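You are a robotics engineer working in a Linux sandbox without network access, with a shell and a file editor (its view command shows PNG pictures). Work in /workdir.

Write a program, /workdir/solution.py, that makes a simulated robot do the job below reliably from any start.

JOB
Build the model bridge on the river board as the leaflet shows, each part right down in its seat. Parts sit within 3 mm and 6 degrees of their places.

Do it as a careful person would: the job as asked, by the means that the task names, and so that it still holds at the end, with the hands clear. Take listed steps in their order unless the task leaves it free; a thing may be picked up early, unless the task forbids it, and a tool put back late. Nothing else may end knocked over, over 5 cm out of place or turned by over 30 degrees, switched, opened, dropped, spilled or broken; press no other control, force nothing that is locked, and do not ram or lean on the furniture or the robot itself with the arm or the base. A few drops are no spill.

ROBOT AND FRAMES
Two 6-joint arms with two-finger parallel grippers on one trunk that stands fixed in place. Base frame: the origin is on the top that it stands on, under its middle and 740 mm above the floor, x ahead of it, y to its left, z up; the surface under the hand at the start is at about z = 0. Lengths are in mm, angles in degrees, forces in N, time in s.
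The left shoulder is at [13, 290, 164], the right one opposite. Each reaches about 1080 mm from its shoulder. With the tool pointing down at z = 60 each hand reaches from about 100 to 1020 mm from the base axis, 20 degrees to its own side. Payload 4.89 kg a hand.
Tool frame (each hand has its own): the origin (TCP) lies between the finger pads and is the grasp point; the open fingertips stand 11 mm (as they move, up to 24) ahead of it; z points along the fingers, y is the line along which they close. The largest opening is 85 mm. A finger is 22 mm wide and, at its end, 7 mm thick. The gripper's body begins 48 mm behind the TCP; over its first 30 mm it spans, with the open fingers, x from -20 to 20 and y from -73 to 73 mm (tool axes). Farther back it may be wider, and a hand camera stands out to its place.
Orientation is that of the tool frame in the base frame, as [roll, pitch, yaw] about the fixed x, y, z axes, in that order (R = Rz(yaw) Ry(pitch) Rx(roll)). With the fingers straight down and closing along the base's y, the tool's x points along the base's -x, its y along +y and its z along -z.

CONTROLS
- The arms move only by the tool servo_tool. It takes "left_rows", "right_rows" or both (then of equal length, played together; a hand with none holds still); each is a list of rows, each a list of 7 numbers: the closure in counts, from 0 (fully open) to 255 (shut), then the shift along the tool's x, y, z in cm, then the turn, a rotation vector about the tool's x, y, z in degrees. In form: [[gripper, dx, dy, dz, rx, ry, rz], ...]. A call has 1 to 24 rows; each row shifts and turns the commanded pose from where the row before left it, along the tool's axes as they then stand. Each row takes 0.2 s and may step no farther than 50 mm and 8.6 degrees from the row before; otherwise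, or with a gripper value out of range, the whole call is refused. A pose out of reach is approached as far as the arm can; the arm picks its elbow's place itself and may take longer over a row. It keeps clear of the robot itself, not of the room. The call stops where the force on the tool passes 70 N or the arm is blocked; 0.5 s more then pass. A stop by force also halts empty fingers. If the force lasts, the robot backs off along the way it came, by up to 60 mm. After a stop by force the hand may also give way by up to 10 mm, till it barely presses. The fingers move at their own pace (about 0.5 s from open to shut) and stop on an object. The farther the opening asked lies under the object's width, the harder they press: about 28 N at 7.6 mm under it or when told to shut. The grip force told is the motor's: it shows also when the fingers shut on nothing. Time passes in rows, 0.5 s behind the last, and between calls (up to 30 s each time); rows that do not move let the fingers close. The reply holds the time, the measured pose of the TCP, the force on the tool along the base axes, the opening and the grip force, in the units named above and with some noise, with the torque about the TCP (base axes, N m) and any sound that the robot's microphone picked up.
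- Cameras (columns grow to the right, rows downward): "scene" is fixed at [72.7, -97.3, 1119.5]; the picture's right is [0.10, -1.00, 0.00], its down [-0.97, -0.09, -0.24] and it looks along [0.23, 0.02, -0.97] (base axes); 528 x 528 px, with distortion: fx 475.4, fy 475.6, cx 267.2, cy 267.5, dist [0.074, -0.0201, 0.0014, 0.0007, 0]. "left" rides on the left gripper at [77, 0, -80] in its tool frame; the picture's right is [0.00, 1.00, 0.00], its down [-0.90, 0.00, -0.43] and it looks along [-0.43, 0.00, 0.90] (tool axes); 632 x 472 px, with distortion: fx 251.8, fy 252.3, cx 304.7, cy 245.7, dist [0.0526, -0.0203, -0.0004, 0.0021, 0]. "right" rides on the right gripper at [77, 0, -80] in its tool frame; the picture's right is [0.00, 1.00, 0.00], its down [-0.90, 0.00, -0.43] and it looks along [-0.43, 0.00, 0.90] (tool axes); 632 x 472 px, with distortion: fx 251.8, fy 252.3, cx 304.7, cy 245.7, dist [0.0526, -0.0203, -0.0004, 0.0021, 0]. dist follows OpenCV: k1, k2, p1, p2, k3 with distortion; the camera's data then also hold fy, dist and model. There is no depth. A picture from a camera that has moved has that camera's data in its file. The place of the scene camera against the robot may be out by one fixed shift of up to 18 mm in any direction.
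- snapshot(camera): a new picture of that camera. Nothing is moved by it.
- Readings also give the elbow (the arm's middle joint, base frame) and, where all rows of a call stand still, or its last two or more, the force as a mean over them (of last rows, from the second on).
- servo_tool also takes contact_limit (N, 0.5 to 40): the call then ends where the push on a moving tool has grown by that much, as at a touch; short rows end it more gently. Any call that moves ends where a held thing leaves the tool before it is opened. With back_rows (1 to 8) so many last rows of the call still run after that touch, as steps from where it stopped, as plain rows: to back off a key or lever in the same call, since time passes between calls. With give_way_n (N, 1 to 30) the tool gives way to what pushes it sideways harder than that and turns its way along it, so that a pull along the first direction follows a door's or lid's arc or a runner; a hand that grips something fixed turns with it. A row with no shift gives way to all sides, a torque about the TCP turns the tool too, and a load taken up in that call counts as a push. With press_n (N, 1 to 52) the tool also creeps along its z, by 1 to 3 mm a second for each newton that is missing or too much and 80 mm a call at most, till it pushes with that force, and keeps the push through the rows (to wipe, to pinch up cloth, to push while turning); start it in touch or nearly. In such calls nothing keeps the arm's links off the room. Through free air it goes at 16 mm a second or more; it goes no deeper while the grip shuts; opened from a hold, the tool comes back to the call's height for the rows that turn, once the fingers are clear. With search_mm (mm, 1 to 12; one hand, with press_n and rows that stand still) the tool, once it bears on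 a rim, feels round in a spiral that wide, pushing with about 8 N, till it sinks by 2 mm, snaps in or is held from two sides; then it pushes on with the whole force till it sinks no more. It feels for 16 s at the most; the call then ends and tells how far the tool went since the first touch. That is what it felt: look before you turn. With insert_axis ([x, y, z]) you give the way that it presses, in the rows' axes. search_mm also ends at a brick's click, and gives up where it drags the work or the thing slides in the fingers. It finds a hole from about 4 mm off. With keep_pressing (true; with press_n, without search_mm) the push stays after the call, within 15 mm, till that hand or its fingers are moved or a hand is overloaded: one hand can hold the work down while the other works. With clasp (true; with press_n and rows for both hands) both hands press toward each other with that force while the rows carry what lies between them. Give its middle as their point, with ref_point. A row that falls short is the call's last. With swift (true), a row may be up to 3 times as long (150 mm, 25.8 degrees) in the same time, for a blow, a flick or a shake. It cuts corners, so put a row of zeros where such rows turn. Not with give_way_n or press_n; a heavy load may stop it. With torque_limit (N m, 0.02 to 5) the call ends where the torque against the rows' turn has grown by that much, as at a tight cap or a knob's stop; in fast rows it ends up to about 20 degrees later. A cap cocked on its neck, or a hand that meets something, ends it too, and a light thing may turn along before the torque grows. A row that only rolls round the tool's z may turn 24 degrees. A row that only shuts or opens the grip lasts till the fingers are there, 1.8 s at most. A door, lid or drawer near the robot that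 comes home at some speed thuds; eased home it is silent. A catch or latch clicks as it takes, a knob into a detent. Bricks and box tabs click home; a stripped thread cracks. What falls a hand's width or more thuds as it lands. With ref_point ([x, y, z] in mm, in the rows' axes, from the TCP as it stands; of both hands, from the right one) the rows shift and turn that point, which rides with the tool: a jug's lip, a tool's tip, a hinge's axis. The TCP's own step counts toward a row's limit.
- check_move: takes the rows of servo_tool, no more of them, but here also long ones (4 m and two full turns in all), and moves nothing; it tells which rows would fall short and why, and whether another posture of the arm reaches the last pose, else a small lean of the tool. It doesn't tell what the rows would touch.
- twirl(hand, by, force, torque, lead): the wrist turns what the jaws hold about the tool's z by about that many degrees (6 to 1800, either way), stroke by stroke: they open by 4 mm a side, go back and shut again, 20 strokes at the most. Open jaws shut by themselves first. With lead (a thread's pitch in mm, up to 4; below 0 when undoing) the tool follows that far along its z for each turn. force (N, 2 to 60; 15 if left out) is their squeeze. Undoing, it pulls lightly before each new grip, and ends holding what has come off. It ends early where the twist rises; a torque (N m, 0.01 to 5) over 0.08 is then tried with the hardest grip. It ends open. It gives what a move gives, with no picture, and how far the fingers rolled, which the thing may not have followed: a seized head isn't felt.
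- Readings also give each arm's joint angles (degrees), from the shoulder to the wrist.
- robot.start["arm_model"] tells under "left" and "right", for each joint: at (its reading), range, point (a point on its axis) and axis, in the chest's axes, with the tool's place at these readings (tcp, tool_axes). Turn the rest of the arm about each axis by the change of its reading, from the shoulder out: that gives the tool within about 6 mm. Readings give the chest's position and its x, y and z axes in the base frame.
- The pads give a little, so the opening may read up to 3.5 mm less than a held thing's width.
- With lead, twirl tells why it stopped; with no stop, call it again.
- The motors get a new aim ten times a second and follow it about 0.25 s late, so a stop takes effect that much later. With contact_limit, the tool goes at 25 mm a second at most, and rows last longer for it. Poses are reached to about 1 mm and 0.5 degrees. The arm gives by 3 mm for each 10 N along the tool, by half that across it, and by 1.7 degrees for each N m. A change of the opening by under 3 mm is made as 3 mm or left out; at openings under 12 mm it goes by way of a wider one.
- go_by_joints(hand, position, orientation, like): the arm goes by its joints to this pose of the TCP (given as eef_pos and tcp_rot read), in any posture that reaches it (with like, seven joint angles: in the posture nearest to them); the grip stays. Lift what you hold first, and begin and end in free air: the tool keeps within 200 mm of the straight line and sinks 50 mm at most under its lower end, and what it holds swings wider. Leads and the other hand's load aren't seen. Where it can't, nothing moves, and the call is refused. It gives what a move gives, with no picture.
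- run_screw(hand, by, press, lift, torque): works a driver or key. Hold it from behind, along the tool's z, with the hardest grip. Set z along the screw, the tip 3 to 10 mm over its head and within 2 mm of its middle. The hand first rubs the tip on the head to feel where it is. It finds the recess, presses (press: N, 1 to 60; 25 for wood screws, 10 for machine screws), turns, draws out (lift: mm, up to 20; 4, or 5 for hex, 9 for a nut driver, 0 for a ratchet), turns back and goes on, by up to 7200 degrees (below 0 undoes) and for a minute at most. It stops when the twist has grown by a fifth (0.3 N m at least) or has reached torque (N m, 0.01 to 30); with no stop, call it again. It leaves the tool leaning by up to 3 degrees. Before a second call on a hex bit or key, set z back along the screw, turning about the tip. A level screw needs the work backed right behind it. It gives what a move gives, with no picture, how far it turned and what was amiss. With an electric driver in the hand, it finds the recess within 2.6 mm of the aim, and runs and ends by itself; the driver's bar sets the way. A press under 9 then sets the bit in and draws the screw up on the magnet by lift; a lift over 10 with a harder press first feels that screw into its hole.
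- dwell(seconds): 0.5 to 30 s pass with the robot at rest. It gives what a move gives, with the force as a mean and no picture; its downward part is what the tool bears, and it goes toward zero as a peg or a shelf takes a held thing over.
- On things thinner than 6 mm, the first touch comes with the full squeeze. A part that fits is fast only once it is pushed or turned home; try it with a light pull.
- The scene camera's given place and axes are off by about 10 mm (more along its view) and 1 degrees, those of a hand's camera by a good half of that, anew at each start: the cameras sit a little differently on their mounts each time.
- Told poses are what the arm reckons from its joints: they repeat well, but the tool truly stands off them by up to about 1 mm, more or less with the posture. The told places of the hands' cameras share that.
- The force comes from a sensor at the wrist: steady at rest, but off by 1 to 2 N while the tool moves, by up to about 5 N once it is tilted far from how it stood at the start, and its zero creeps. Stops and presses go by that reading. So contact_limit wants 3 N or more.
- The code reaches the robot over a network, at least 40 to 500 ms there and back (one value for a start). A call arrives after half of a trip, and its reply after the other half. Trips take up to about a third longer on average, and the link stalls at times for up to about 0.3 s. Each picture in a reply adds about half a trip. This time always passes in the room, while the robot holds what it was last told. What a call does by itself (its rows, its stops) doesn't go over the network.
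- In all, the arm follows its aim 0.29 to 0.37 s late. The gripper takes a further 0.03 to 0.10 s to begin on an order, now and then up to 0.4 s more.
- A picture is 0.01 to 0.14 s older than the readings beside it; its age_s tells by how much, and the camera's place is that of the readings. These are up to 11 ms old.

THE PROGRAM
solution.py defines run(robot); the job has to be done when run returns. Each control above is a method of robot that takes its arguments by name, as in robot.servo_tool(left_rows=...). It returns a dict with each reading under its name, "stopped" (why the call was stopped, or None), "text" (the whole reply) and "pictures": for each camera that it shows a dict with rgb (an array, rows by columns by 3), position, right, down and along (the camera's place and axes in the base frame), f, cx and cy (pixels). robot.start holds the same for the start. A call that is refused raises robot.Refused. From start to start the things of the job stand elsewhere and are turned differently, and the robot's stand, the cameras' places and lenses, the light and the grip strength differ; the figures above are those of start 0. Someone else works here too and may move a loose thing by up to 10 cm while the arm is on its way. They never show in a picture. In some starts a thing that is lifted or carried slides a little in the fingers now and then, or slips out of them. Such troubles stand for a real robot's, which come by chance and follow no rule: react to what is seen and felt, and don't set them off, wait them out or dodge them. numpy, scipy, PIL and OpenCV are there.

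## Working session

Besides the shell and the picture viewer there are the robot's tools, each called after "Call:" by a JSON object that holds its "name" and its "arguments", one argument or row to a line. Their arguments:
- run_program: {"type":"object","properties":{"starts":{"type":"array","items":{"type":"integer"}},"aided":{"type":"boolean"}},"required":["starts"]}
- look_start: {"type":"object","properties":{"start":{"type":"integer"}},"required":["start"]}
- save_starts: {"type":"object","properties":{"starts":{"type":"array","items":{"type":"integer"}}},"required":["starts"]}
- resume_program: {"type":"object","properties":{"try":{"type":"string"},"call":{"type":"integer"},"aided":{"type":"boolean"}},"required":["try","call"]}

Start 0 reads:
t: 0.0
left_eef_pos: [552.1, 100.0, 306.9]
left_tcp_rot: [-180.0, 0.0, -179.9]
left_wrist_force: [0.0, 0.0, 0.0]
left_moment: [0.0, 0.0, 0.0]
left_finger_gap: 85.2
left_grip_force: 0.1
left_joint angles: [19.9, 11.0, 0.0, 83.7, 94.7, 90.0, 19.9]
left_elbow: [134.0, 386.2, 581.1]
right_eef_pos: [477.5, -428.5, 276.9]
right_tcp_rot: [180.0, 0.0, -179.9]
right_wrist_force: [0.0, 0.0, 0.0]
right_moment: [0.0, 0.0, 0.0]
right_finger_gap: 85.2
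right_grip_force: 0.1
right_joint angles: [-19.9, -12.5, 0.0, 111.3, 98.8, 90.0, -20.0]
right_elbow: [-24.0, -382.0, 578.8]
chest position: [-0.1, -0.1, 164.0]
chest axes: [[1.0, 0.0004, 0.0], [-0.0004, 1.0, 0.0], [0.0, 0.0, 1.0]]
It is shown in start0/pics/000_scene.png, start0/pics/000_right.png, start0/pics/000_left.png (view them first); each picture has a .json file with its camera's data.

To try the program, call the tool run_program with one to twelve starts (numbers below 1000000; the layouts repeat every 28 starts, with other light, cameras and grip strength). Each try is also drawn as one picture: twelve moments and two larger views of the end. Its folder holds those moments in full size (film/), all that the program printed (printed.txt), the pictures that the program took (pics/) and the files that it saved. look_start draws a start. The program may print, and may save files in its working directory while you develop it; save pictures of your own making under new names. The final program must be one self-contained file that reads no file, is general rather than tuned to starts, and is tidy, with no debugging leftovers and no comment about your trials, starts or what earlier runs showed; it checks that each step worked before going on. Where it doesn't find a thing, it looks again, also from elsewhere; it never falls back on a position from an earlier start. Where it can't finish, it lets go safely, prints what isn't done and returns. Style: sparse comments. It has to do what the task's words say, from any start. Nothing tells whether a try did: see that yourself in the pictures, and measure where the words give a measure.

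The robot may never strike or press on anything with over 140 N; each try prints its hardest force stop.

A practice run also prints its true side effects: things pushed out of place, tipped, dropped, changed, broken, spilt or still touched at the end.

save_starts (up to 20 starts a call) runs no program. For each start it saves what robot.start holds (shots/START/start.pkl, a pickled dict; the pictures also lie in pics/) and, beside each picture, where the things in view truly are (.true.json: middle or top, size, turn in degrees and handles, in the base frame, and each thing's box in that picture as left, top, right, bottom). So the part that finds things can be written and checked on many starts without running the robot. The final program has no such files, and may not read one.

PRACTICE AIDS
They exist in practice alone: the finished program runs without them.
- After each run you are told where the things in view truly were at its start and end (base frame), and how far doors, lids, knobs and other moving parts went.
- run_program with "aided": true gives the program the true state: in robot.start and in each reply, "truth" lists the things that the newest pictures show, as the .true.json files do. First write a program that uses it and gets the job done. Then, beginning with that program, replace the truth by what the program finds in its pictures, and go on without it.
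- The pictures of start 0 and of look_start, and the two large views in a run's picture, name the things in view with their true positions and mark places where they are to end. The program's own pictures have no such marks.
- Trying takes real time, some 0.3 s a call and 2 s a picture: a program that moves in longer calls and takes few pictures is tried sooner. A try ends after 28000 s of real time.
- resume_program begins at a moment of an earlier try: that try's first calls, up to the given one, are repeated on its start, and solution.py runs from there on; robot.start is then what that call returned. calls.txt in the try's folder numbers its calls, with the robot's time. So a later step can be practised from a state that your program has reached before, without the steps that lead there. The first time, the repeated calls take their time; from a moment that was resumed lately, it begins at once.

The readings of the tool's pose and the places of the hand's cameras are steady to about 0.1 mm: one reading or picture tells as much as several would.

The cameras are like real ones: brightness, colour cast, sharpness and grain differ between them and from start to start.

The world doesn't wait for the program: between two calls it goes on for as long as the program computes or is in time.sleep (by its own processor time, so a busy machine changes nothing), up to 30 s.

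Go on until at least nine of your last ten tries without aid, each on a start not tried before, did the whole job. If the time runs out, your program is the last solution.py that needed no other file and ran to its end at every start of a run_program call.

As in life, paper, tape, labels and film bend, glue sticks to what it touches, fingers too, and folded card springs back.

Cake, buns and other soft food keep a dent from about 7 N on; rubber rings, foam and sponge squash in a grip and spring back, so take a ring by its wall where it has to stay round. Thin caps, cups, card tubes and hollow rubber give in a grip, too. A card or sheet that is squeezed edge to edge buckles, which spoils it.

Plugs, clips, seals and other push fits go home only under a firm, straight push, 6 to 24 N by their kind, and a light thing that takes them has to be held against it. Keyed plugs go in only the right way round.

```bash
cd /workdir; ls -laR . | head -50; cat start0/pics/*.json; nproc; python3 --version; pip list 2>/dev/null
```

```text
.:
total 16
drwxr-xr-x  4 agent agent 4096 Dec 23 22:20 .
drwxr-xr-x 22 root  root  4096 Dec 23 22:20 ..
drwxr-xr-x  2 agent agent 4096 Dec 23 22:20 pics
drwxr-xr-x  3 agent agent 4096 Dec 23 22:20 start0

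./pics:
total 8
drwxr-xr-x 2 agent agent 4096 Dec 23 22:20 .
drwxr-xr-x 4 agent agent 4096 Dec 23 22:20 ..

./start0:
total 12
drwxr-xr-x 3 agent agent 4096 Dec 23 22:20 .
drwxr-xr-x 4 agent agent 4096 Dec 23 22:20 ..
drwxr-xr-x 2 agent agent 4096 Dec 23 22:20 pics

./start0/pics:
total 1212
drwxr-xr-x 2 agent agent   4096 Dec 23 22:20 .
drwxr-xr-x 3 agent agent   4096 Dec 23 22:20 ..
-rw-r--r-- 1 agent agent    271 Jan  1  1970 000_left.json
-rw-r--r-- 1 agent agent 417303 Jan  1  1970 000_left.png
-rw-r--r-- 1 agent agent    272 Jan  1  1970 000_right.json
-rw-r--r-- 1 agent agent 377757 Jan  1  1970 000_right.png
-rw-r--r-- 1 agent agent    272 Jan  1  1970 000_scene.json
-rw-r--r-- 1 agent agent 418523 Jan  1  1970 000_scene.png
{"position": [475.2, 100.6, 386.7], "right": [-0.0027, 1.0, 0.0027], "down": [0.9026, 0.0012, 0.4304], "along": [0.4304, 0.0036, -0.9027], "f": 251.8, "cx": 304.7, "cy": 245.7, "fy": 252.3, "dist": [0.0526, -0.0203, -0.0004, 0.0021, 0], "model": "radial", "age_s": 0.109}{"position": [401.1, -428.7, 356.4], "right": [-0.0025, 1.0, 0.0026], "down": [0.9028, 0.0011, 0.4301], "along": [0.4301, 0.0035, -0.9028], "f": 251.8, "cx": 304.7, "cy": 245.7, "fy": 252.3, "dist": [0.0526, -0.0203, -0.0004, 0.0021, 0], "model": "radial", "age_s": 0.095}{"position": [72.7, -97.3, 1119.5], "right": [0.0965, -0.9953, 0.0], "down": [-0.9674, -0.0938, -0.2352], "along": [0.2341, 0.0227, -0.9719], "f": 475.4, "cx": 267.2, "cy": 267.5, "fy": 475.6, "dist": [0.074, -0.0201, 0.0014, 0.0007, 0], "model": "radial", "age_s": 0.122}2
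Python 3.13.15
```

View /workdir/start0/pics/000_scene.png

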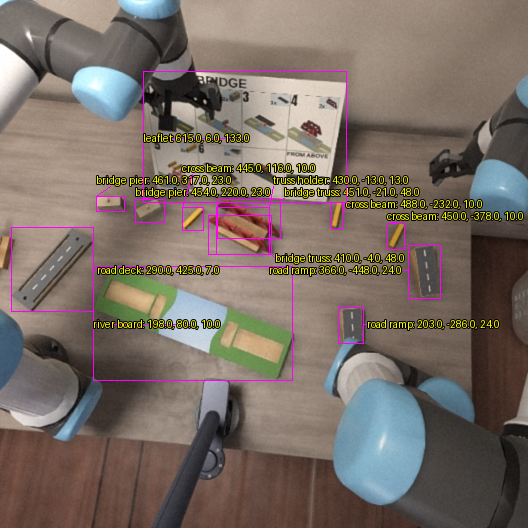

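View /workdir/start0/pics/000_right.png

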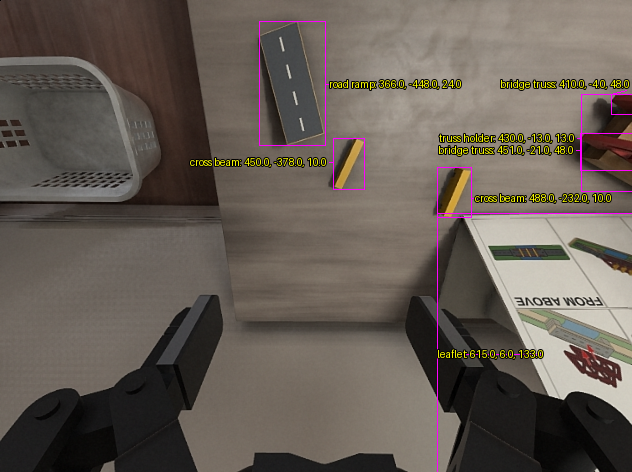

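View /workdir/start0/pics/000_left.png

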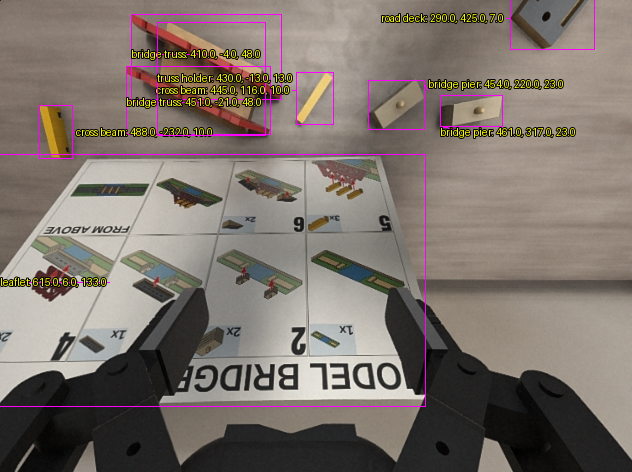

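Call:
{"name": "save_starts", "arguments": {
  "starts": [0,1,2,3,4,5,6,7,8,9,10,11,12,13]
}}

```text
shots/0: start.pkl, pics/000_scene.true.json, pics/000_right.true.json, pics/000_left.true.json
shots/1: start.pkl, pics/000_scene.true.json, pics/000_right.true.json, pics/000_left.true.json
shots/2: start.pkl, pics/000_scene.true.json, pics/000_right.true.json, pics/000_left.true.json
shots/3: start.pkl, pics/000_scene.true.json, pics/000_right.true.json, pics/000_left.true.json
shots/4: start.pkl, pics/000_scene.true.json, pics/000_right.true.json, pics/000_left.true.json
shots/5: start.pkl, pics/000_scene.true.json, pics/000_right.true.json, pics/000_left.true.json
shots/6: start.pkl, pics/000_scene.true.json, pics/000_right.true.json, pics/000_left.true.json
shots/7: start.pkl, pics/000_scene.true.json, pics/000_right.true.json, pics/000_left.true.json
shots/8: start.pkl, pics/000_scene.true.json, pics/000_right.true.json, pics/000_left.true.json
shots/9: start.pkl, pics/000_scene.true.json, pics/000_right.true.json, pics/000_left.true.json
shots/10: start.pkl, pics/000_scene.true.json, pics/000_right.true.json, pics/000_left.true.json
shots/11: start.pkl, pics/000_scene.true.json, pics/000_right.true.json, pics/000_left.true.json
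shots/12: start.pkl, pics/000_scene.true.json, pics/000_right.true.json, pics/000_left.true.json
shots/13: start.pkl, pics/000_scene.true.json, pics/000_right.true.json, pics/000_left.true.json
```

```bash
cd /workdir; python3 -c "import numpy, scipy, cv2, PIL; print(numpy.__version__, scipy.__version__, cv2.__version__, PIL.__version__)"; python3 -c "import matplotlib" ; python3 -c "import numba"; free -g; which gcc g++
```

```text
2.3.5 1.16.1 4.12.0 12.3.0
               total        used        free      shared  buff/cache   available
Mem:               3           0           3           0           0           3
Swap:              0           0           0Traceback (most recent call last):
  File "<string>", line 1, in <module>
    import matplotlib
ModuleNotFoundError: No module named 'matplotlib'
Traceback (most recent call last):
  File "<string>", line 1, in <module>
    import numba
ModuleNotFoundError: No module named 'numba'
which: no gcc in (/usr/local/sbin:/usr/local/bin:/usr/sbin:/usr/bin:/sbin:/bin)
which: no g++ in (/usr/local/sbin:/usr/local/bin:/usr/sbin:/usr/bin:/sbin:/bin)
```

```bash
cd /workdir; ls shots/0 shots/0/pics; cat shots/0/pics/000_scene.true.json; echo; python3 -c "
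import pickle
d=pickle.load(open('shots/0/start.pkl','rb'))
for k,v in d.items():
    if k=='pictures':
        for c,p in v.items(): print(c,{a:(b if a!='rgb' else b.shape) for a,b in p.items()})
    else: print(k,v)
"
```

```text
shots/0:
pics
start.pkl

shots/0/pics:
000_left.json
000_left.png
000_left.true.json
000_right.json
000_right.png
000_right.true.json
000_scene.json
000_scene.png
000_scene.true.json
{"time_s": 0.0, "things": [{"name": "river board", "centre": [198.0, 80.0, 10.0], "size": [450.0, 110.0, 20.0], "yaw": 75.0, "tilt": 0, "foot_top_z": [0.0, 20.0], "box": [93, 266, 292, 380]}, {"name": "bridge pier", "centre": [454.0, 220.0, 23.0], "size": [24.0, 56.0, 46.0], "yaw": -143.0, "tilt": 0, "foot_top_z": [0.0, 46.0], "box": [135, 199, 164, 222]}, {"name": "road ramp", "centre": [203.0, -286.0, 24.0], "size": [110.0, 44.0, 48.0], "yaw": 10.0, "tilt": 0, "foot_top_z": [0.0, 48.0], "box": [338, 307, 363, 343]}, {"name": "bridge pier", "centre": [461.0, 317.0, 23.0], "size": [24.0, 56.0, 46.0], "yaw": -171.0, "tilt": 0, "foot_top_z": [0.0, 46.0], "box": [96, 196, 124, 211]}, {"name": "road ramp", "centre": [366.0, -448.0, 24.0], "size": [110.0, 44.0, 48.0], "yaw": 16.0, "tilt": 0, "foot_top_z": [0.0, 48.0], "box": [408, 245, 440, 298]}, {"name": "road deck", "centre": [290.0, 425.0, 7.0], "size": [206.0, 58.0, 14.0], "yaw": -31.0, "tilt": 0, "foot_top_z": [0.0, 14.0], "box": [11, 227, 93, 311]}, {"name": "bridge truss", "centre": [410.0, -4.0, 48.0], "size": [168.0, 6.0, 72.0], "yaw": -113.0, "tilt": 0, "foot_top_z": [12.0, 84.0], "box": [208, 215, 271, 254]}, {"name": "bridge truss", "centre": [451.0, -21.0, 48.0], "size": [168.0, 6.0, 72.0], "yaw": -113.0, "tilt": 0, "foot_top_z": [12.0, 84.0], "box": [217, 199, 280, 238]}, {"name": "cross beam", "centre":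 [445.0, 116.0, 10.0], "size": [10.0, 62.0, 20.0], "yaw": -127.0, "tilt": 0, "foot_top_z": [0.0, 20.0], "box": [182, 207, 203, 230]}, {"name": "cross beam", "centre": [450.0, -378.0, 10.0], "size": [10.0, 62.0, 20.0], "yaw": -112.0, "tilt": 0, "foot_top_z": [0.0, 20.0], "box": [387, 223, 404, 249]}, {"name": "cross beam", "centre": [488.0, -232.0, 10.0], "size": [10.0, 62.0, 20.0], "yaw": -99.0, "tilt": 0, "foot_top_z": [0.0, 20.0], "box": [331, 202, 342, 229]}, {"name": "leaflet", "centre": [615.0, 6.0, 133.0], "size": [420.0, 193.0, 265.0], "yaw": -89.0, "tilt": 0, "foot_top_z": [0.0, 265.0], "box": [143, 71, 346, 202]}, {"name": "truss holder", "centre": [430.0, -13.0, 13.0], "size": [110.0, 76.0, 26.0], "yaw": -113.0, "tilt": 0, "foot_top_z": [0.0, 26.0], "box": [216, 207, 269, 254]}]}
stopped None
text t: 0.0
left_eef_pos: [552.1, 100.0, 306.9]
left_tcp_rot: [-180.0, 0.0, -179.9]
left_wrist_force: [0.0, 0.0, 0.0]
left_moment: [0.0, 0.0, 0.0]
left_finger_gap: 85.2
left_grip_force: 0.1
left_joint angles: [19.9, 11.0, 0.0, 83.7, 94.7, 90.0, 19.9]
left_elbow: [134.0, 386.2, 581.1]
right_eef_pos: [477.5, -428.5, 276.9]
right_tcp_rot: [180.0, 0.0, -179.9]
right_wrist_force: [0.0, 0.0, 0.0]
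right_moment: [0.0, 0.0, 0.0]
right_finger_gap: 85.2
right_grip_force: 0.1
right_joint angles: [-19.9, -12.5, 0.0, 111.3, 98.8, 90.0, -20.0]
right_elbow: [-24.0, -382.0, 578.8]
chest position: [-0.1, -0.1, 164.0]
chest axes: [[1.0, 0.0004, 0.0], [-0.0004, 1.0, 0.0], [0.0, 0.0, 1.0]]
t 0.0
left_eef_pos [552.1, 100.0, 306.9]
left_tcp_rot [-180.0, 0.0, -179.9]
left_wrist_force [0.0, 0.0, 0.0]
left_moment [0.0, 0.0, 0.0]
left_finger_gap 85.2
left_grip_force 0.1
left_joint angles [19.9, 11.0, 0.0, 83.7, 94.7, 90.0, 19.9]
left_elbow [134.0, 386.2, 581.1]
right_eef_pos [477.5, -428.5, 276.9]
right_tcp_rot [180.0, 0.0, -179.9]
right_wrist_force [0.0, 0.0, 0.0]
right_moment [0.0, 0.0, 0.0]
right_finger_gap 85.2
right_grip_force 0.1
right_joint angles [-19.9, -12.5, 0.0, 111.3, 98.8, 90.0, -20.0]
right_elbow [-24.0, -382.0, 578.8]
chest position [-0.1, -0.1, 164.0]
chest axes [[1.0, 0.0004, 0.0], [-0.0004, 1.0, 0.0], [0.0, 0.0, 1.0]]
scene {'position': array([  72.7,  -97.3, 1119.5]), 'right': array([ 0.0965, -0.9953,  0.    ]), 'down': array([-0.9674, -0.0938, -0.2352]), 'along': array([ 0.2341,  0.0227, -0.9719]), 'f': 475.4, 'cx': 267.2, 'cy': 267.5, 'fy': 475.6, 'dist': array([ 0.074 , -0.0201,  0.0014,  0.0007,  0.    ]), 'model': 'radial', 'age_s': 0.122, 'rgb': (528, 528, 3)}
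right {'position': array([ 401.1, -428.7,  356.4]), 'right': array([-0.0025,  1.    ,  0.0026]), 'down': array([0.9028, 0.0011, 0.4301]), 'along': array([ 0.4301,  0.0035, -0.9028]), 'f': 251.8, 'cx': 304.7, 'cy': 245.7, 'fy': 252.3, 'dist': array([ 0.0526, -0.0203, -0.0004,  0.0021,  0.    ]), 'model': 'radial', 'age_s': 0.095, 'rgb': (472, 632, 3)}
left {'position': array([475.2, 100.6, 386.7]), 'right': array([-0.0027,  1.    ,  0.0027]), 'down': array([0.9026, 0.0012, 0.4304]), 'along': array([ 0.4304,  0.0036, -0.9027]), 'f': 251.8, 'cx': 304.7, 'cy': 245.7, 'fy': 252.3, 'dist': array([ 0.0526, -0.0203, -0.0004,  0.0021,  0.    ]), 'model': 'radial', 'age_s': 0.109, 'rgb': (472, 632, 3)}
arm_model {'left': {'at': [19.85, 10.99, 0.0, 83.72, 94.73, 90.0, 19.94], 'range': [[-170.0, 170.0], [-95.0, 112.0], [0.0, 0.0], [2.0, 164.0], [-66.0, 273.0], [-170.0, 170.0], [-175.0, 175.0]], 'point': [[60.0, 420.0, 0.0], [13.1, 290.2, 0.0], [13.1, 290.2, 0.0], [133.8, 385.9, 417.2], [501.3, 253.2, 385.1], [458.1, 133.8, 385.1], [552.2, 99.8, 285.1]], 'axis': [[0.0, 0.0, -1.0], [0.3396, 0.9406, 0.0], [0.0, 0.0, 0.0], [0.3396, 0.9406, 0.0], [-0.3396, -0.9406, 0.0], [0.9406, -0.3396, 0.0004], [-0.0003, 0.0001, 1.0]], 'slides': [False, False, False, False, False, False, False], 'tcp': [552.3, 99.8, 143.0], 'tool_axes': [[-1.0, -0.0015, -0.0003], [-0.0015, 1.0, -0.0001], [0.0003, -0.0001, -1.0]]}, 'right': {'at': [-19.93, -12.5, 0.0, 111.28, 98.77, 90.0, -19.99], 'range': [[-170.0, 170.0], [-95.0, 112.0], [0.0, 0.0], [2.0, 164.0], [-66.0, 273.0], [-170.0, 170.0], [-175.0, 175.0]], 'point': [[60.0, -420.0, 0.0], [107.0, -290.3, 0.0], [107.0, -290.3, 0.0], [-24.1, -382.1, 415.0], [340.1, -514.1, 355.1], [383.4, -394.7, 355.1], [477.4, -428.8, 255.1]], 'axis': [[0.0, 0.0, 1.0], [0.3409,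 0.9401, 0.0], [0.0, 0.0, 0.0], [0.3409, 0.9401, 0.0], [-0.3409, -0.9401, 0.0], [-0.9401, 0.3409, 0.0003], [-0.0003, 0.0001, -1.0]], 'slides': [False, False, False, False, False, False, False], 'tcp': [477.3, -428.8, 113.0], 'tool_axes': [[-1.0, -0.001, 0.0003], [-0.001, 1.0, 0.0001], [-0.0003, 0.0001, -1.0]]}}
```

Call:
{"name": "save_starts", "arguments": {
  "starts": [14,15,16,17,18,19,20,21,22,23,24,25,26,27]
}}

```text
shots/14: start.pkl, pics/000_scene.true.json, pics/000_right.true.json, pics/000_left.true.json
shots/15: start.pkl, pics/000_scene.true.json, pics/000_right.true.json, pics/000_left.true.json
shots/16: start.pkl, pics/000_scene.true.json, pics/000_right.true.json, pics/000_left.true.json
shots/17: start.pkl, pics/000_scene.true.json, pics/000_right.true.json, pics/000_left.true.json
shots/18: start.pkl, pics/000_scene.true.json, pics/000_right.true.json, pics/000_left.true.json
shots/19: start.pkl, pics/000_scene.true.json, pics/000_right.true.json, pics/000_left.true.json
shots/20: start.pkl, pics/000_scene.true.json, pics/000_right.true.json, pics/000_left.true.json
shots/21: start.pkl, pics/000_scene.true.json, pics/000_right.true.json, pics/000_left.true.json
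shots/22: start.pkl, pics/000_scene.true.json, pics/000_right.true.json, pics/000_left.true.json
shots/23: start.pkl, pics/000_scene.true.json, pics/000_right.true.json, pics/000_left.true.json
shots/24: start.pkl, pics/000_scene.true.json, pics/000_right.true.json, pics/000_left.true.json
shots/25: start.pkl, pics/000_scene.true.json, pics/000_right.true.json, pics/000_left.true.json
shots/26: start.pkl, pics/000_scene.true.json, pics/000_right.true.json, pics/000_left.true.json
shots/27: start.pkl, pics/000_scene.true.json, pics/000_right.true.json, pics/000_left.true.json
```

```bash
cd /workdir; mkdir -p v; python3 -c "
import cv2, numpy as np
for a in (0,):
    ims=[cv2.imread(f'shots/{i}/pics/000_scene.png') for i in range(a,a+12)]
    cv2.imwrite(f'v/scenes{a}.png', np.vstack([np.hstack(ims[r*4:r*4+4]) for r in range(3)]))
im=cv2.imread('shots/0/pics/000_left.png')
cv2.imwrite('v/l0.png', cv2.resize(cv2.rotate(im[140:420,0:440],cv2.ROTATE_180),None,fx=3.5,fy=3.5,interpolation=cv2.INTER_CUBIC))
im=cv2.imread('shots/0/pics/000_scene.png')
cv2.imwrite('v/s0.png', cv2.resize(im[60:400,0:460],None,fx=3.5,fy=3.5,interpolation=cv2.INTER_CUBIC))
"
```

```text
(no output)
```

View /workdir/v/scenes0.png

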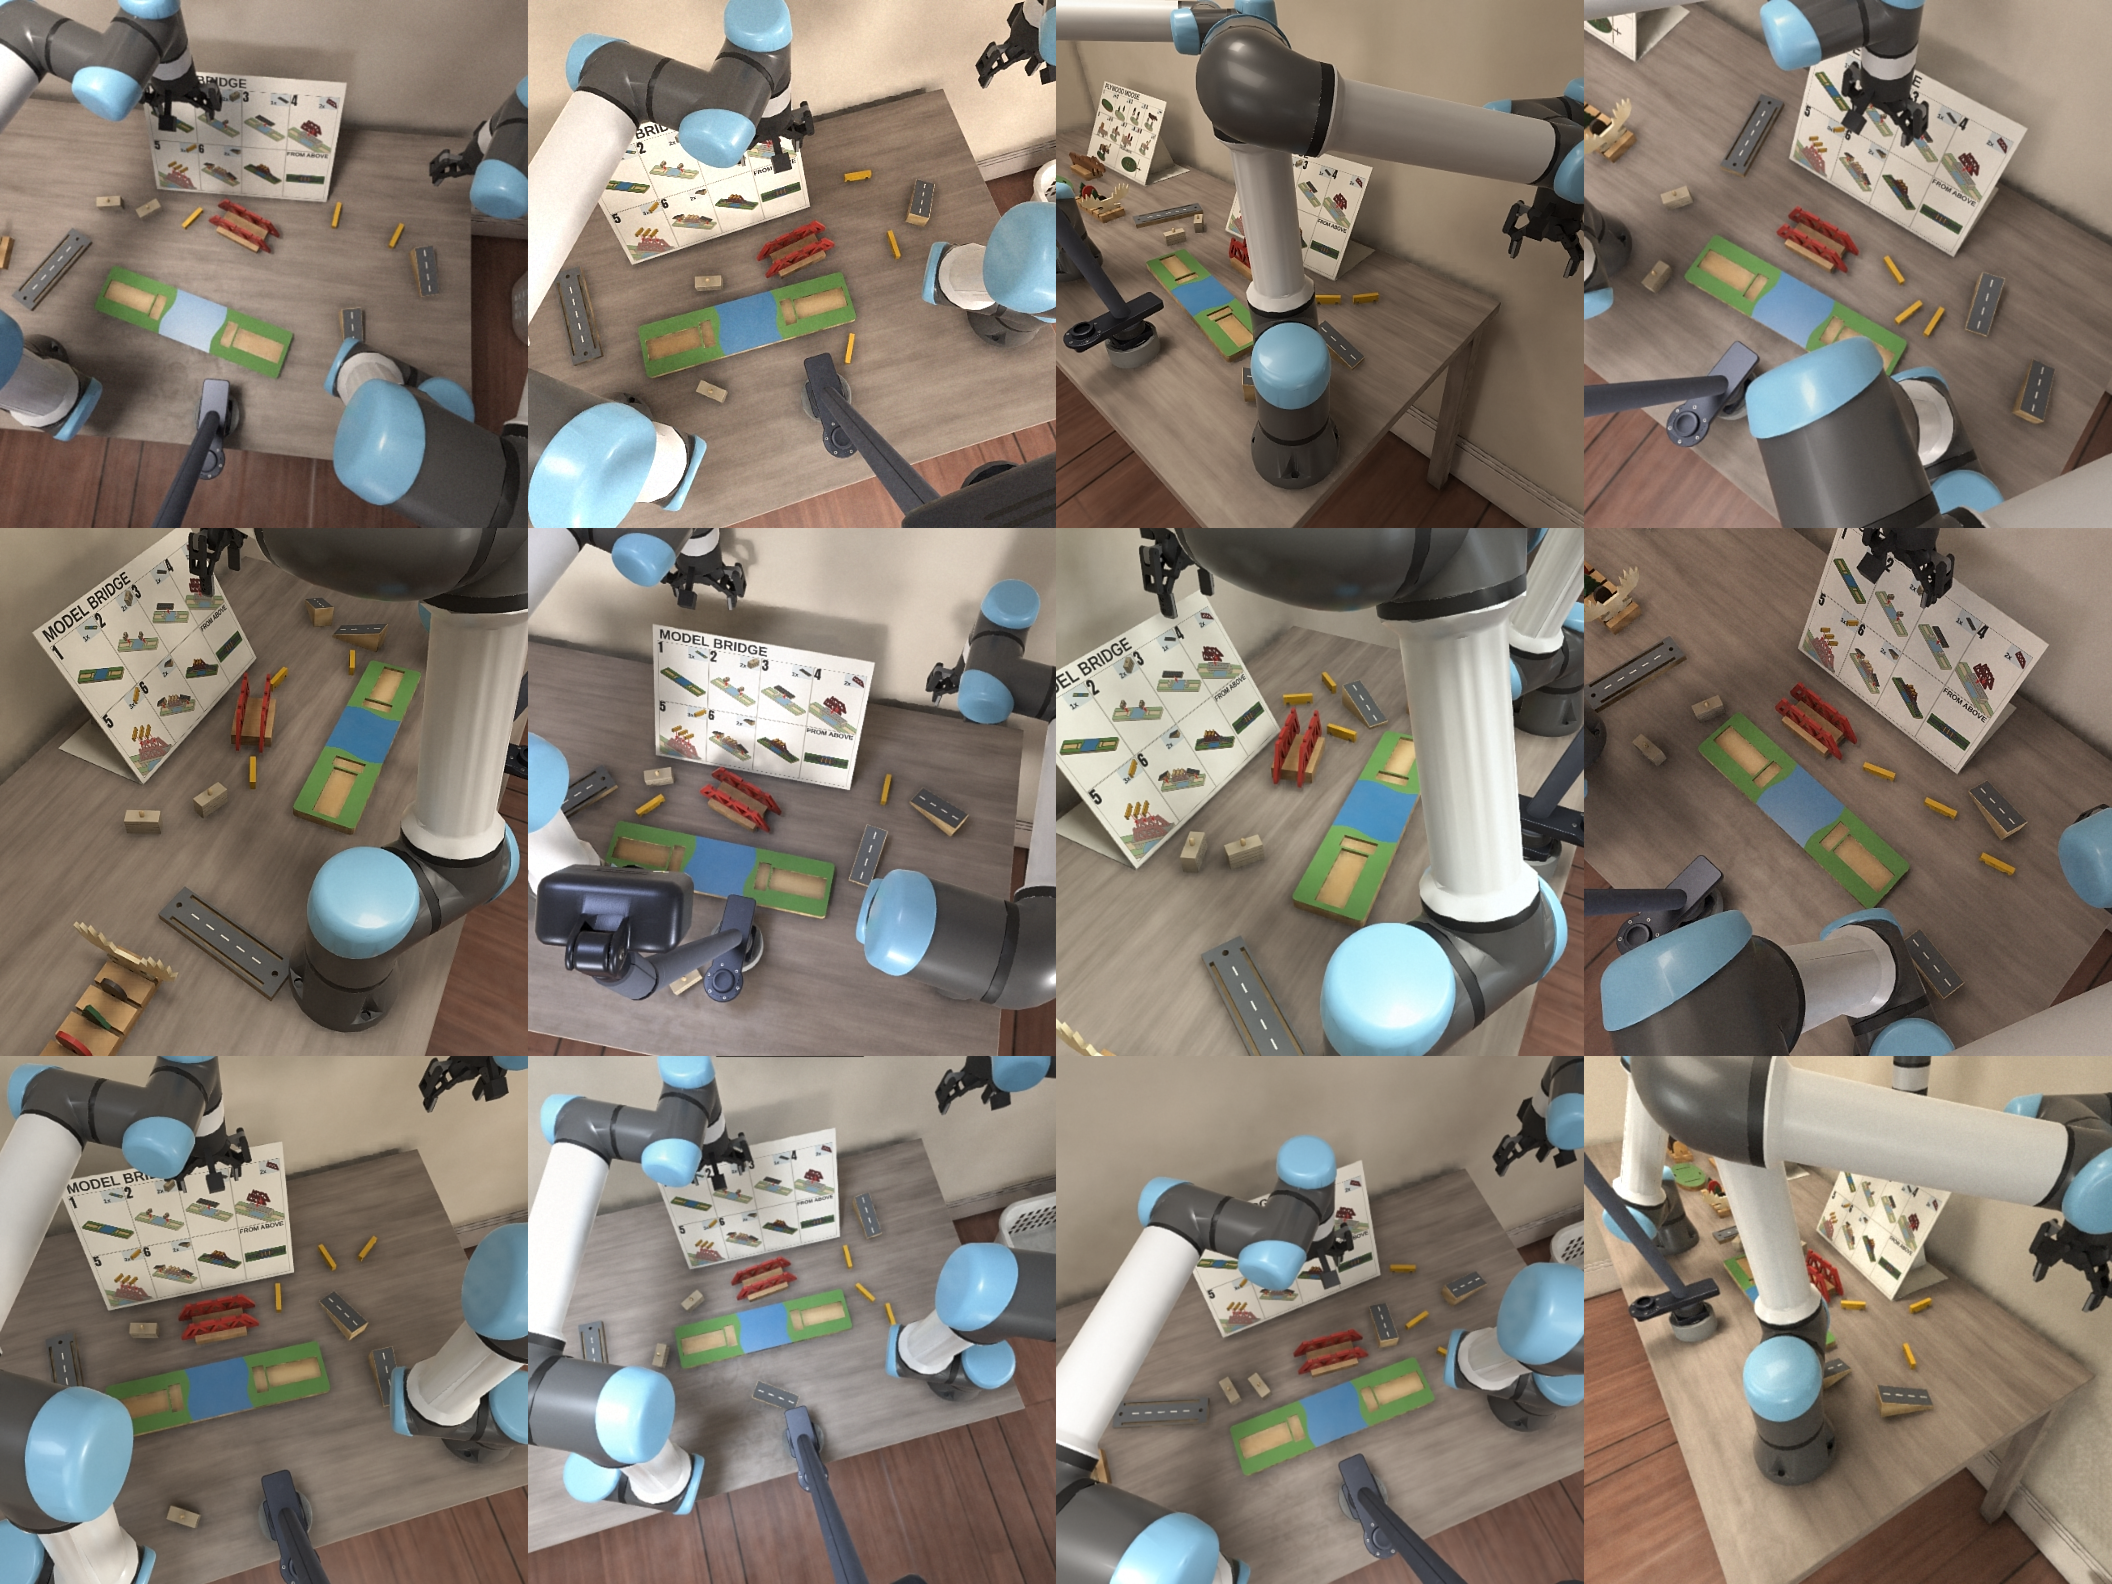

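View /workdir/v/l0.png

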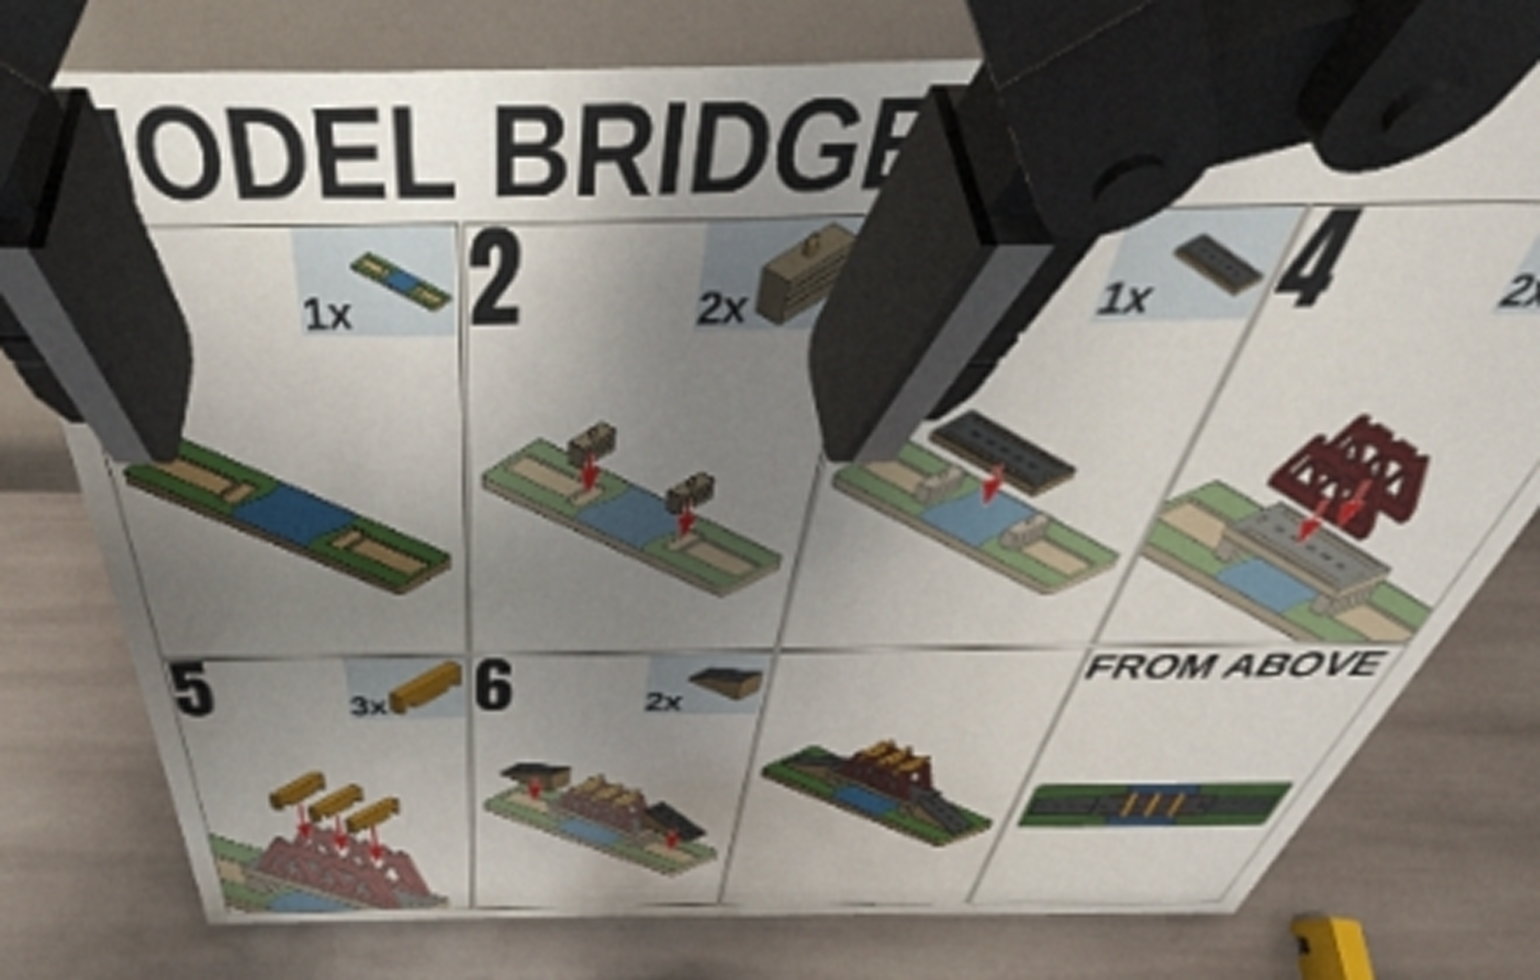

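View /workdir/v/s0.png

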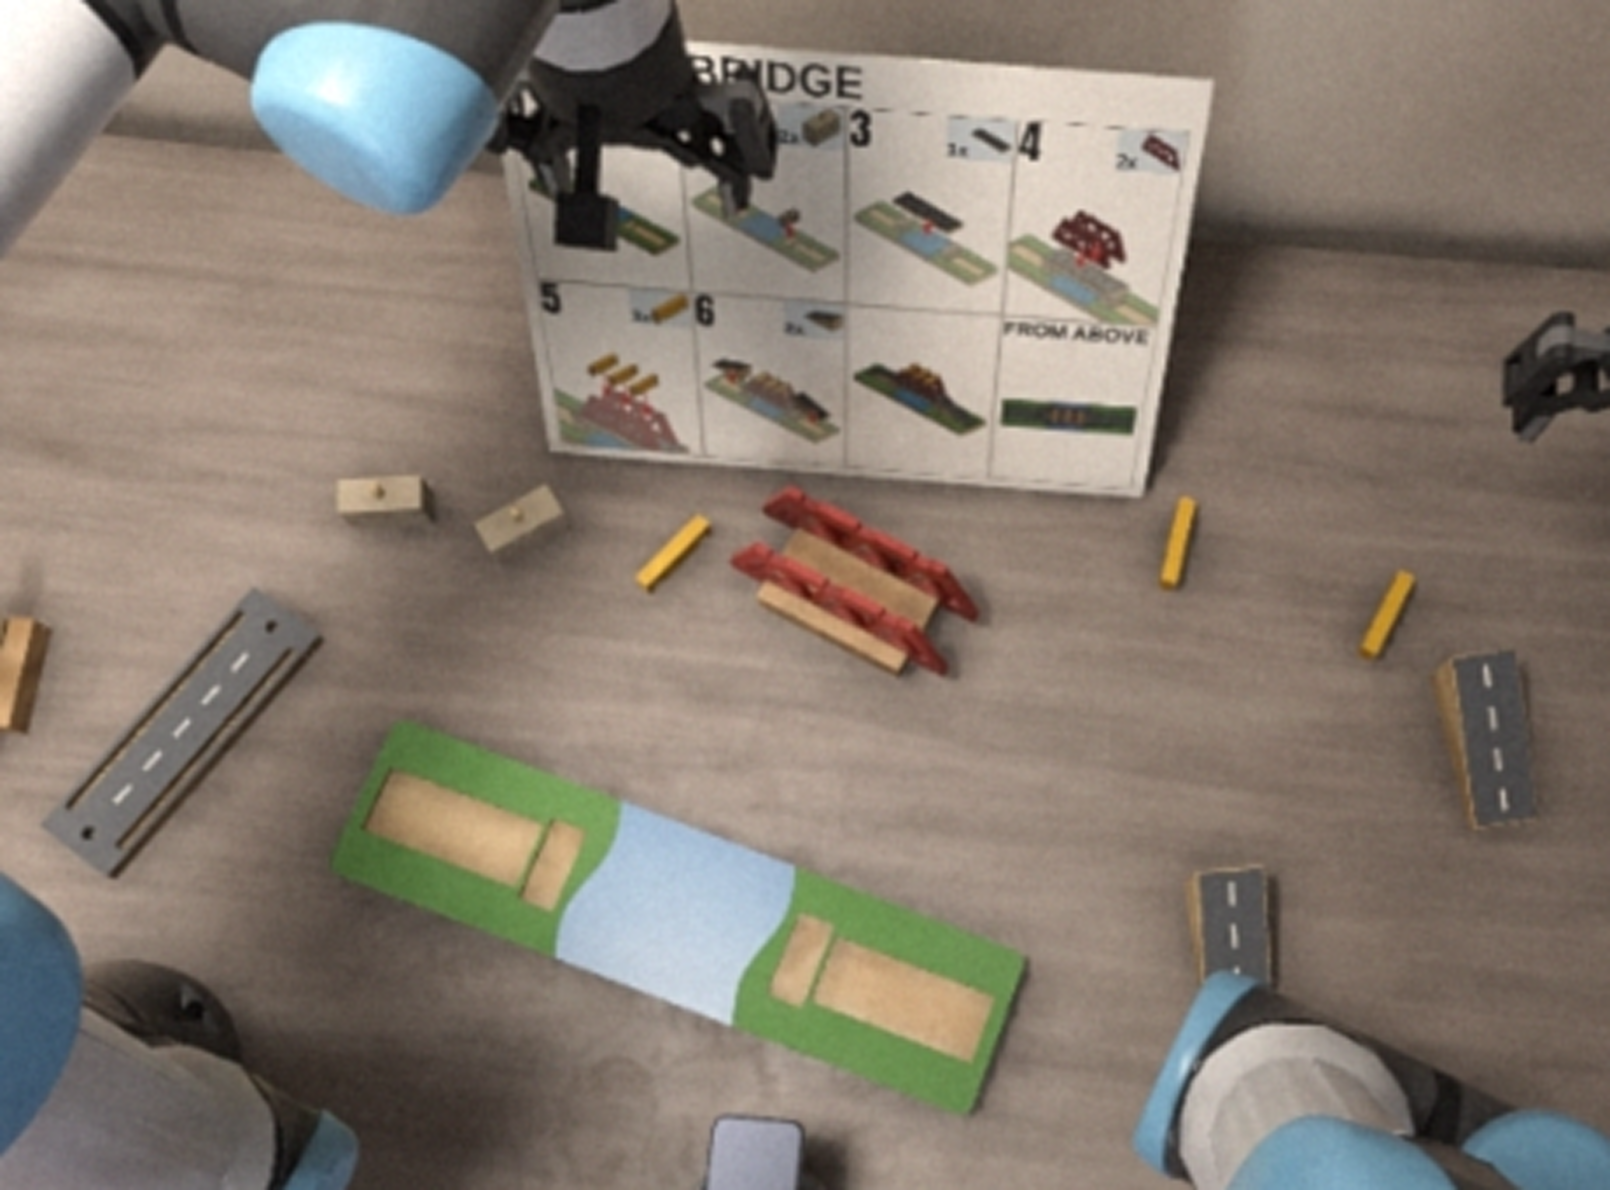

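```bash
cd /workdir; python3 -c "
import json,pickle
for i in range(28):
    T={}
    L=[]
    for c in ('scene','left','right'):
        for t in json.load(open(f'shots/{i}/pics/000_{c}.true.json'))['things']:
            k=(t['name'],tuple(t['centre']))
            if k not in T: T[k]=t; T[k]['c']=c[0]
            else: T[k]['c']+=c[0]
    d=pickle.load(open(f'shots/{i}/start.pkl','rb'))
    if i<6:
      print(i,d['left_eef_pos'],d['right_eef_pos'],d['pictures']['scene']['position'])
      for k in sorted(T): t=T[k]; print('   ',t['name'],t['centre'],t['size'],t['yaw'],t['tilt'],t['c'])
    else:
      print(i,len(T),[(t['name'][:11],[int(x) for x in t['centre'][:2]],int(t['yaw'])) for t in T.values() if t['name'] in ('river board','leaflet','truss holder','road deck')], set((t['name'],tuple(t['size'])) for t in T.values())-S0)
    if i==0: S0=set((t['name'],tuple(t['size'])) for t in T.values())
"
```

```text
0 [552.1, 100.0, 306.9] [477.5, -428.5, 276.9] [  72.7  -97.3 1119.5]
    bridge pier [454.0, 220.0, 23.0] [24.0, 56.0, 46.0] -143.0 0 slr
    bridge pier [461.0, 317.0, 23.0] [24.0, 56.0, 46.0] -171.0 0 slr
    bridge truss [410.0, -4.0, 48.0] [168.0, 6.0, 72.0] -113.0 0 slr
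    bridge truss [451.0, -21.0, 48.0] [168.0, 6.0, 72.0] -113.0 0 slr
    cross beam [445.0, 116.0, 10.0] [10.0, 62.0, 20.0] -127.0 0 slr
    cross beam [450.0, -378.0, 10.0] [10.0, 62.0, 20.0] -112.0 0 slr
    cross beam [488.0, -232.0, 10.0] [10.0, 62.0, 20.0] -99.0 0 slr
    leaflet [615.0, 6.0, 133.0] [420.0, 193.0, 265.0] -89.0 0 slr
    river board [198.0, 80.0, 10.0] [450.0, 110.0, 20.0] 75.0 0 slr
    road deck [290.0, 425.0, 7.0] [206.0, 58.0, 14.0] -31.0 0 slr
    road ramp [203.0, -286.0, 24.0] [110.0, 44.0, 48.0] 10.0 0 slr
    road ramp [366.0, -448.0, 24.0] [110.0, 44.0, 48.0] 16.0 0 slr
    truss holder [430.0, -13.0, 13.0] [110.0, 76.0, 26.0] -113.0 0 slr
1 [388.8, -5.4, 343.1] [454.4, -488.3, 270.7] [ -40.4   86.3 1120. ]
    bridge pier [77.0, 217.0, 23.0] [24.0, 56.0, 46.0] 141.0 0 slr
    bridge pier [301.0, 169.0, 23.0] [24.0, 56.0, 46.0] -13.0 0 slr
    bridge truss [294.0, -36.0, 48.0] [168.0, 6.0, 72.0] -80.0 0 slr
    bridge truss [337.0, -29.0, 48.0] [168.0, 6.0, 72.0] -80.0 0 slr
    cross beam [79.0, -79.0, 10.0] [10.0, 62.0, 20.0] -118.0 0 slr
    cross beam [272.0, -248.0, 10.0] [10.0, 62.0, 20.0] 88.0 0 slr
    cross beam [457.0, -226.0, 10.0] [10.0, 62.0, 20.0] 173.0 0 slr
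    leaflet [502.0, 117.0, 133.0] [420.0, 193.0, 265.0] -87.0 0 slr
    river board [192.0, 110.0, 10.0] [450.0, 110.0, 20.0] -91.0 0 slr
    road deck [316.0, 452.0, 7.0] [206.0, 58.0, 14.0] 3.0 0 slr
    road ramp [176.0, -337.0, 24.0] [110.0, 44.0, 48.0] -48.0 0 slr
    road ramp [353.0, -344.0, 24.0] [110.0, 44.0, 48.0] 146.0 0 slr
    truss holder [315.0, -33.0, 13.0] [110.0, 76.0, 26.0] -80.0 0 slr
2 [388.0, -24.0, 336.0] [496.3, -609.4, 255.1] [-291.1 -778.7  732.7]
    bridge pier [314.0, 323.0, 23.0] [24.0, 56.0, 46.0] -107.0 0 slr
    bridge pier [409.0, 339.0, 23.0] [24.0, 56.0, 46.0] 141.0 0 slr
    bridge truss [348.0, 44.0, 48.0] [168.0, 6.0, 72.0] -97.0 0 slr
    bridge truss [392.0, 39.0, 48.0] [168.0, 6.0, 72.0] -97.0 0 slr
    cross beam [355.0, -92.0, 10.0] [10.0, 62.0, 20.0] -59.0 0 slr
    cross beam [395.0, -198.0, 10.0] [10.0, 62.0, 20.0] -140.0 0 slr
    cross beam [461.0, -264.0, 10.0] [10.0, 62.0, 20.0] 53.0 0 slr
    leaflet [556.0, 60.0, 133.0] [420.0, 193.0, 265.0] -87.0 0 slr
    river board [199.0, 34.0, 10.0] [450.0, 110.0, 20.0] 80.0 0 slr
    road deck [387.0, 471.0, 7.0] [206.0, 58.0, 14.0] -20.0 0 slr
    road ramp [121.0, -297.0, 24.0] [110.0, 44.0, 48.0] 140.0 0 slr
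    road ramp [282.0, -327.0, 24.0] [110.0, 44.0, 48.0] 92.0 0 slr
    truss holder [370.0, 42.0, 13.0] [110.0, 76.0, 26.0] -97.0 0 slr
3 [475.1, 3.2, 286.9] [430.8, -506.8, 248.5] [   5.8 -270.8 1035.5]
    bridge pier [86.0, 264.0, 23.0] [24.0, 56.0, 46.0] -86.0 0 slr
    bridge pier [240.0, 352.0, 23.0] [24.0, 56.0, 46.0] -123.0 0 slr
    bridge truss [307.0, 47.0, 48.0] [168.0, 6.0, 72.0] -85.0 0 slr
    bridge truss [351.0, 50.0, 48.0] [168.0, 6.0, 72.0] -85.0 0 slr
    cross beam [316.0, -184.0, 10.0] [10.0, 62.0, 20.0] -107.0 0 slr
    cross beam [328.0, -234.0, 10.0] [10.0, 62.0, 20.0] 92.0 0 slr
    cross beam [373.0, -112.0, 10.0] [10.0, 62.0, 20.0] -24.0 0 slr
    leaflet [561.0, 18.0, 133.0] [420.0, 193.0, 265.0] -89.0 0 slr
    river board [189.0, 3.0, 10.0] [450.0, 110.0, 20.0] -85.0 0 slr
    road deck [461.0, 329.0, 7.0] [206.0, 58.0, 14.0] 13.0 0 slr
    road ramp [327.0, -454.0, 24.0] [110.0, 44.0, 48.0] -171.0 0 slr
    road ramp [411.0, -296.0, 24.0] [110.0, 44.0, 48.0] 17.0 0 slr
    truss holder [329.0, 49.0, 13.0] [110.0, 76.0, 26.0] -85.0 0 slr
4 [474.6, -4.2, 279.3] [481.7, -479.4, 302.7] [  6.  762.3 775. ]
    bridge pier [374.0, 240.0, 23.0] [24.0, 56.0, 46.0] 160.0 0 slr
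    bridge pier [449.0, 330.0, 23.0] [24.0, 56.0, 46.0] -65.0 0 slr
    bridge truss [381.0, 17.0, 48.0] [168.0, 6.0, 72.0] -69.0 0 slr
    bridge truss [422.0, 33.0, 48.0] [168.0, 6.0, 72.0] -69.0 0 slr
    cross beam [301.0, -240.0, 10.0] [10.0, 62.0, 20.0] -160.0 0 slr
    cross beam [343.0, 145.0, 10.0] [10.0, 62.0, 20.0] -153.0 0 slr
    cross beam [418.0, -116.0, 10.0] [10.0, 62.0, 20.0] 176.0 0 slr
    leaflet [596.0, 41.0, 133.0] [420.0, 193.0, 265.0] -91.0 0 slr
    river board [198.0, -32.0, 10.0] [450.0, 110.0, 20.0] -87.0 0 slr
    road deck [229.0, 450.0, 7.0] [206.0, 58.0, 14.0] -10.0 0 slr
    road ramp [322.0, -337.0, 24.0] [110.0, 44.0, 48.0] 176.0 0 slr
    road ramp [446.0, -395.0, 24.0] [110.0, 44.0, 48.0] 125.0 0 slr
    truss holder [401.0, 25.0, 13.0] [110.0, 76.0, 26.0] -69.0 0 slr
5 [538.3, 158.1, 336.8] [456.0, -326.4, 273.9] [-196.7 -146.8 1375.6]
    bridge pier [-82.0, 80.0, 23.0] [24.0, 56.0, 46.0] -135.0 0 slr
    bridge pier [307.0, 236.0, 23.0] [24.0, 56.0, 46.0] 21.0 0 slr
    bridge truss [264.0, 65.0, 48.0] [168.0, 6.0, 72.0] -110.0 0 slr
    bridge truss [306.0, 50.0, 48.0] [168.0, 6.0, 72.0] -110.0 0 slr
    cross beam [244.0, 239.0, 10.0] [10.0, 62.0, 20.0] 49.0 0 slr
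    cross beam [376.0, -234.0, 10.0] [10.0, 62.0, 20.0] -92.0 0 slr
    leaflet [457.0, 51.0, 133.0] [420.0, 193.0, 265.0] -90.0 0 slr
    river board [140.0, 68.0, 10.0] [450.0, 110.0, 20.0] -91.0 0 slr
    road deck [218.0, 410.0, 7.0] [206.0, 58.0, 14.0] -43.0 0 slr
    road ramp [221.0, -219.0, 24.0] [110.0, 44.0, 48.0] -8.0 0 slr
    road ramp [350.0, -345.0, 24.0] [110.0, 44.0, 48.0] -122.0 0 slr
    truss holder [285.0, 57.0, 13.0] [110.0, 76.0, 26.0] -110.0 0 slr
6 13 [('river board', [240, 14], -84), ('road deck', [232, 404], 148), ('leaflet', [613, 79], -91), ('truss holde', [430, -58], -75)] set()
7 13 [('river board', [259, -13], 88), ('road deck', [242, 430], -11), ('leaflet', [604, 20], -90), ('truss holde', [399, 79], -88)] set()
8 13 [('river board', [270, 62], -93), ('road deck', [372, 358], 0), ('leaflet', [594, 37], -93), ('truss holde', [414, 26], -94)] set()
9 13 [('river board', [297, 23], -91), ('road deck', [325, 457], -3), ('leaflet', [598, -37], -92), ('truss holde', [421, -9], -84)] set()
10 13 [('river board', [183, -11], -91), ('road deck', [333, 344], -110), ('leaflet', [555, -44], -88), ('truss holde', [312, -58], -97)] set()
11 13 [('river board', [200, -15], -89), ('road deck', [274, 365], 3), ('leaflet', [557, 30], -91), ('truss holde', [325, -21], -83)] set()
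12 13 [('river board', [275, -30], -90), ('road deck', [405, 354], -58), ('leaflet', [600, -34], -89), ('truss holde', [435, -27], -93)] set()
13 15 [('river board', [238, -382], -85), ('road deck', [238, 47], -8), ('truss holde', [373, -385], -87), ('leaflet', [604, -359], -89)] {('moose muzzle', (6.0, 36.0, 52.0)), ('antler piece', (6.0, 156.0, 88.0))}
14 13 [('river board', [285, 2], -90), ('road deck', [450, 341], 160), ('leaflet', [603, -59], -90), ('truss holde', [408, 29], -92)] set()
15 13 [('river board', [204, 42], -82), ('road deck', [333, 415], 3), ('leaflet', [532, -91], -88), ('truss holde', [371, 38], -93)] set()
16 13 [('river board', [243, 106], -88), ('road deck', [370, 494], 2), ('leaflet', [552, 150], -90), ('truss holde', [378, -24], -104)] set()
17 13 [('river board', [228, 31], -79), ('road deck', [364, 437], -19), ('leaflet', [601, 100], -92), ('truss holde', [399, 31], -89)] set()
18 13 [('river board', [294, 33], -89), ('road deck', [269, 353], -1), ('leaflet', [597, 17], -91), ('truss holde', [439, 1], -92)] set()
19 13 [('river board', [268, 54], -97), ('road deck', [224, 449], 178), ('leaflet', [596, 83], -89), ('truss holde', [417, 18], -89)] set()
20 11 [('river board', [225, 70], -90), ('road deck', [424, 475], 157), ('leaflet', [546, 121], -89), ('truss holde', [375, 66], -110)] set()
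21 12 [('river board', [139, -3], 93), ('road deck', [425, 375], 128), ('leaflet', [576, 1], -92), ('truss holde', [373, -19], -104)] set()
22 13 [('river board', [216, 43], -92), ('road deck', [320, 468], 22), ('leaflet', [560, 63], -91), ('truss holde', [365, 102], -119)] set()
23 16 [('river board', [198, 103], -91), ('road deck', [377, 472], -3)] {('fir sapling', (6.0, 42.0, 63.0)), ('moose scarf', (6.0, 46.0, 62.0)), ('moose muzzle', (6.0, 36.0, 52.0)), ('antler piece', (6.0, 156.0, 88.0)), ('slotted holder', (190.0, 74.0, 26.0))}
24 16 [('river board', [275, 20], -90), ('road deck', [238, 411], 10)] {('fir sapling', (6.0, 42.0, 63.0)), ('moose scarf', (6.0, 46.0, 62.0)), ('moose muzzle', (6.0, 36.0, 52.0)), ('antler piece', (6.0, 156.0, 88.0)), ('slotted holder', (190.0, 74.0, 26.0))}
25 12 [('river board', [274, 13], -91), ('road deck', [289, 489], 4), ('leaflet', [596, 107], -90), ('truss holde', [419, 30], -78)] set()
26 16 [('river board', [245, -381], -89), ('road deck', [344, -9], 144)] {('fir sapling', (6.0, 42.0, 63.0)), ('moose scarf', (6.0, 46.0, 62.0)), ('moose muzzle', (6.0, 36.0, 52.0)), ('antler piece', (6.0, 156.0, 88.0)), ('slotted holder', (190.0, 74.0, 26.0))}
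27 12 [('river board', [295, 31], -90), ('road deck', [296, 409], -170), ('leaflet', [600, 34], -88), ('truss holde', [432, 34], -90)] set()
```

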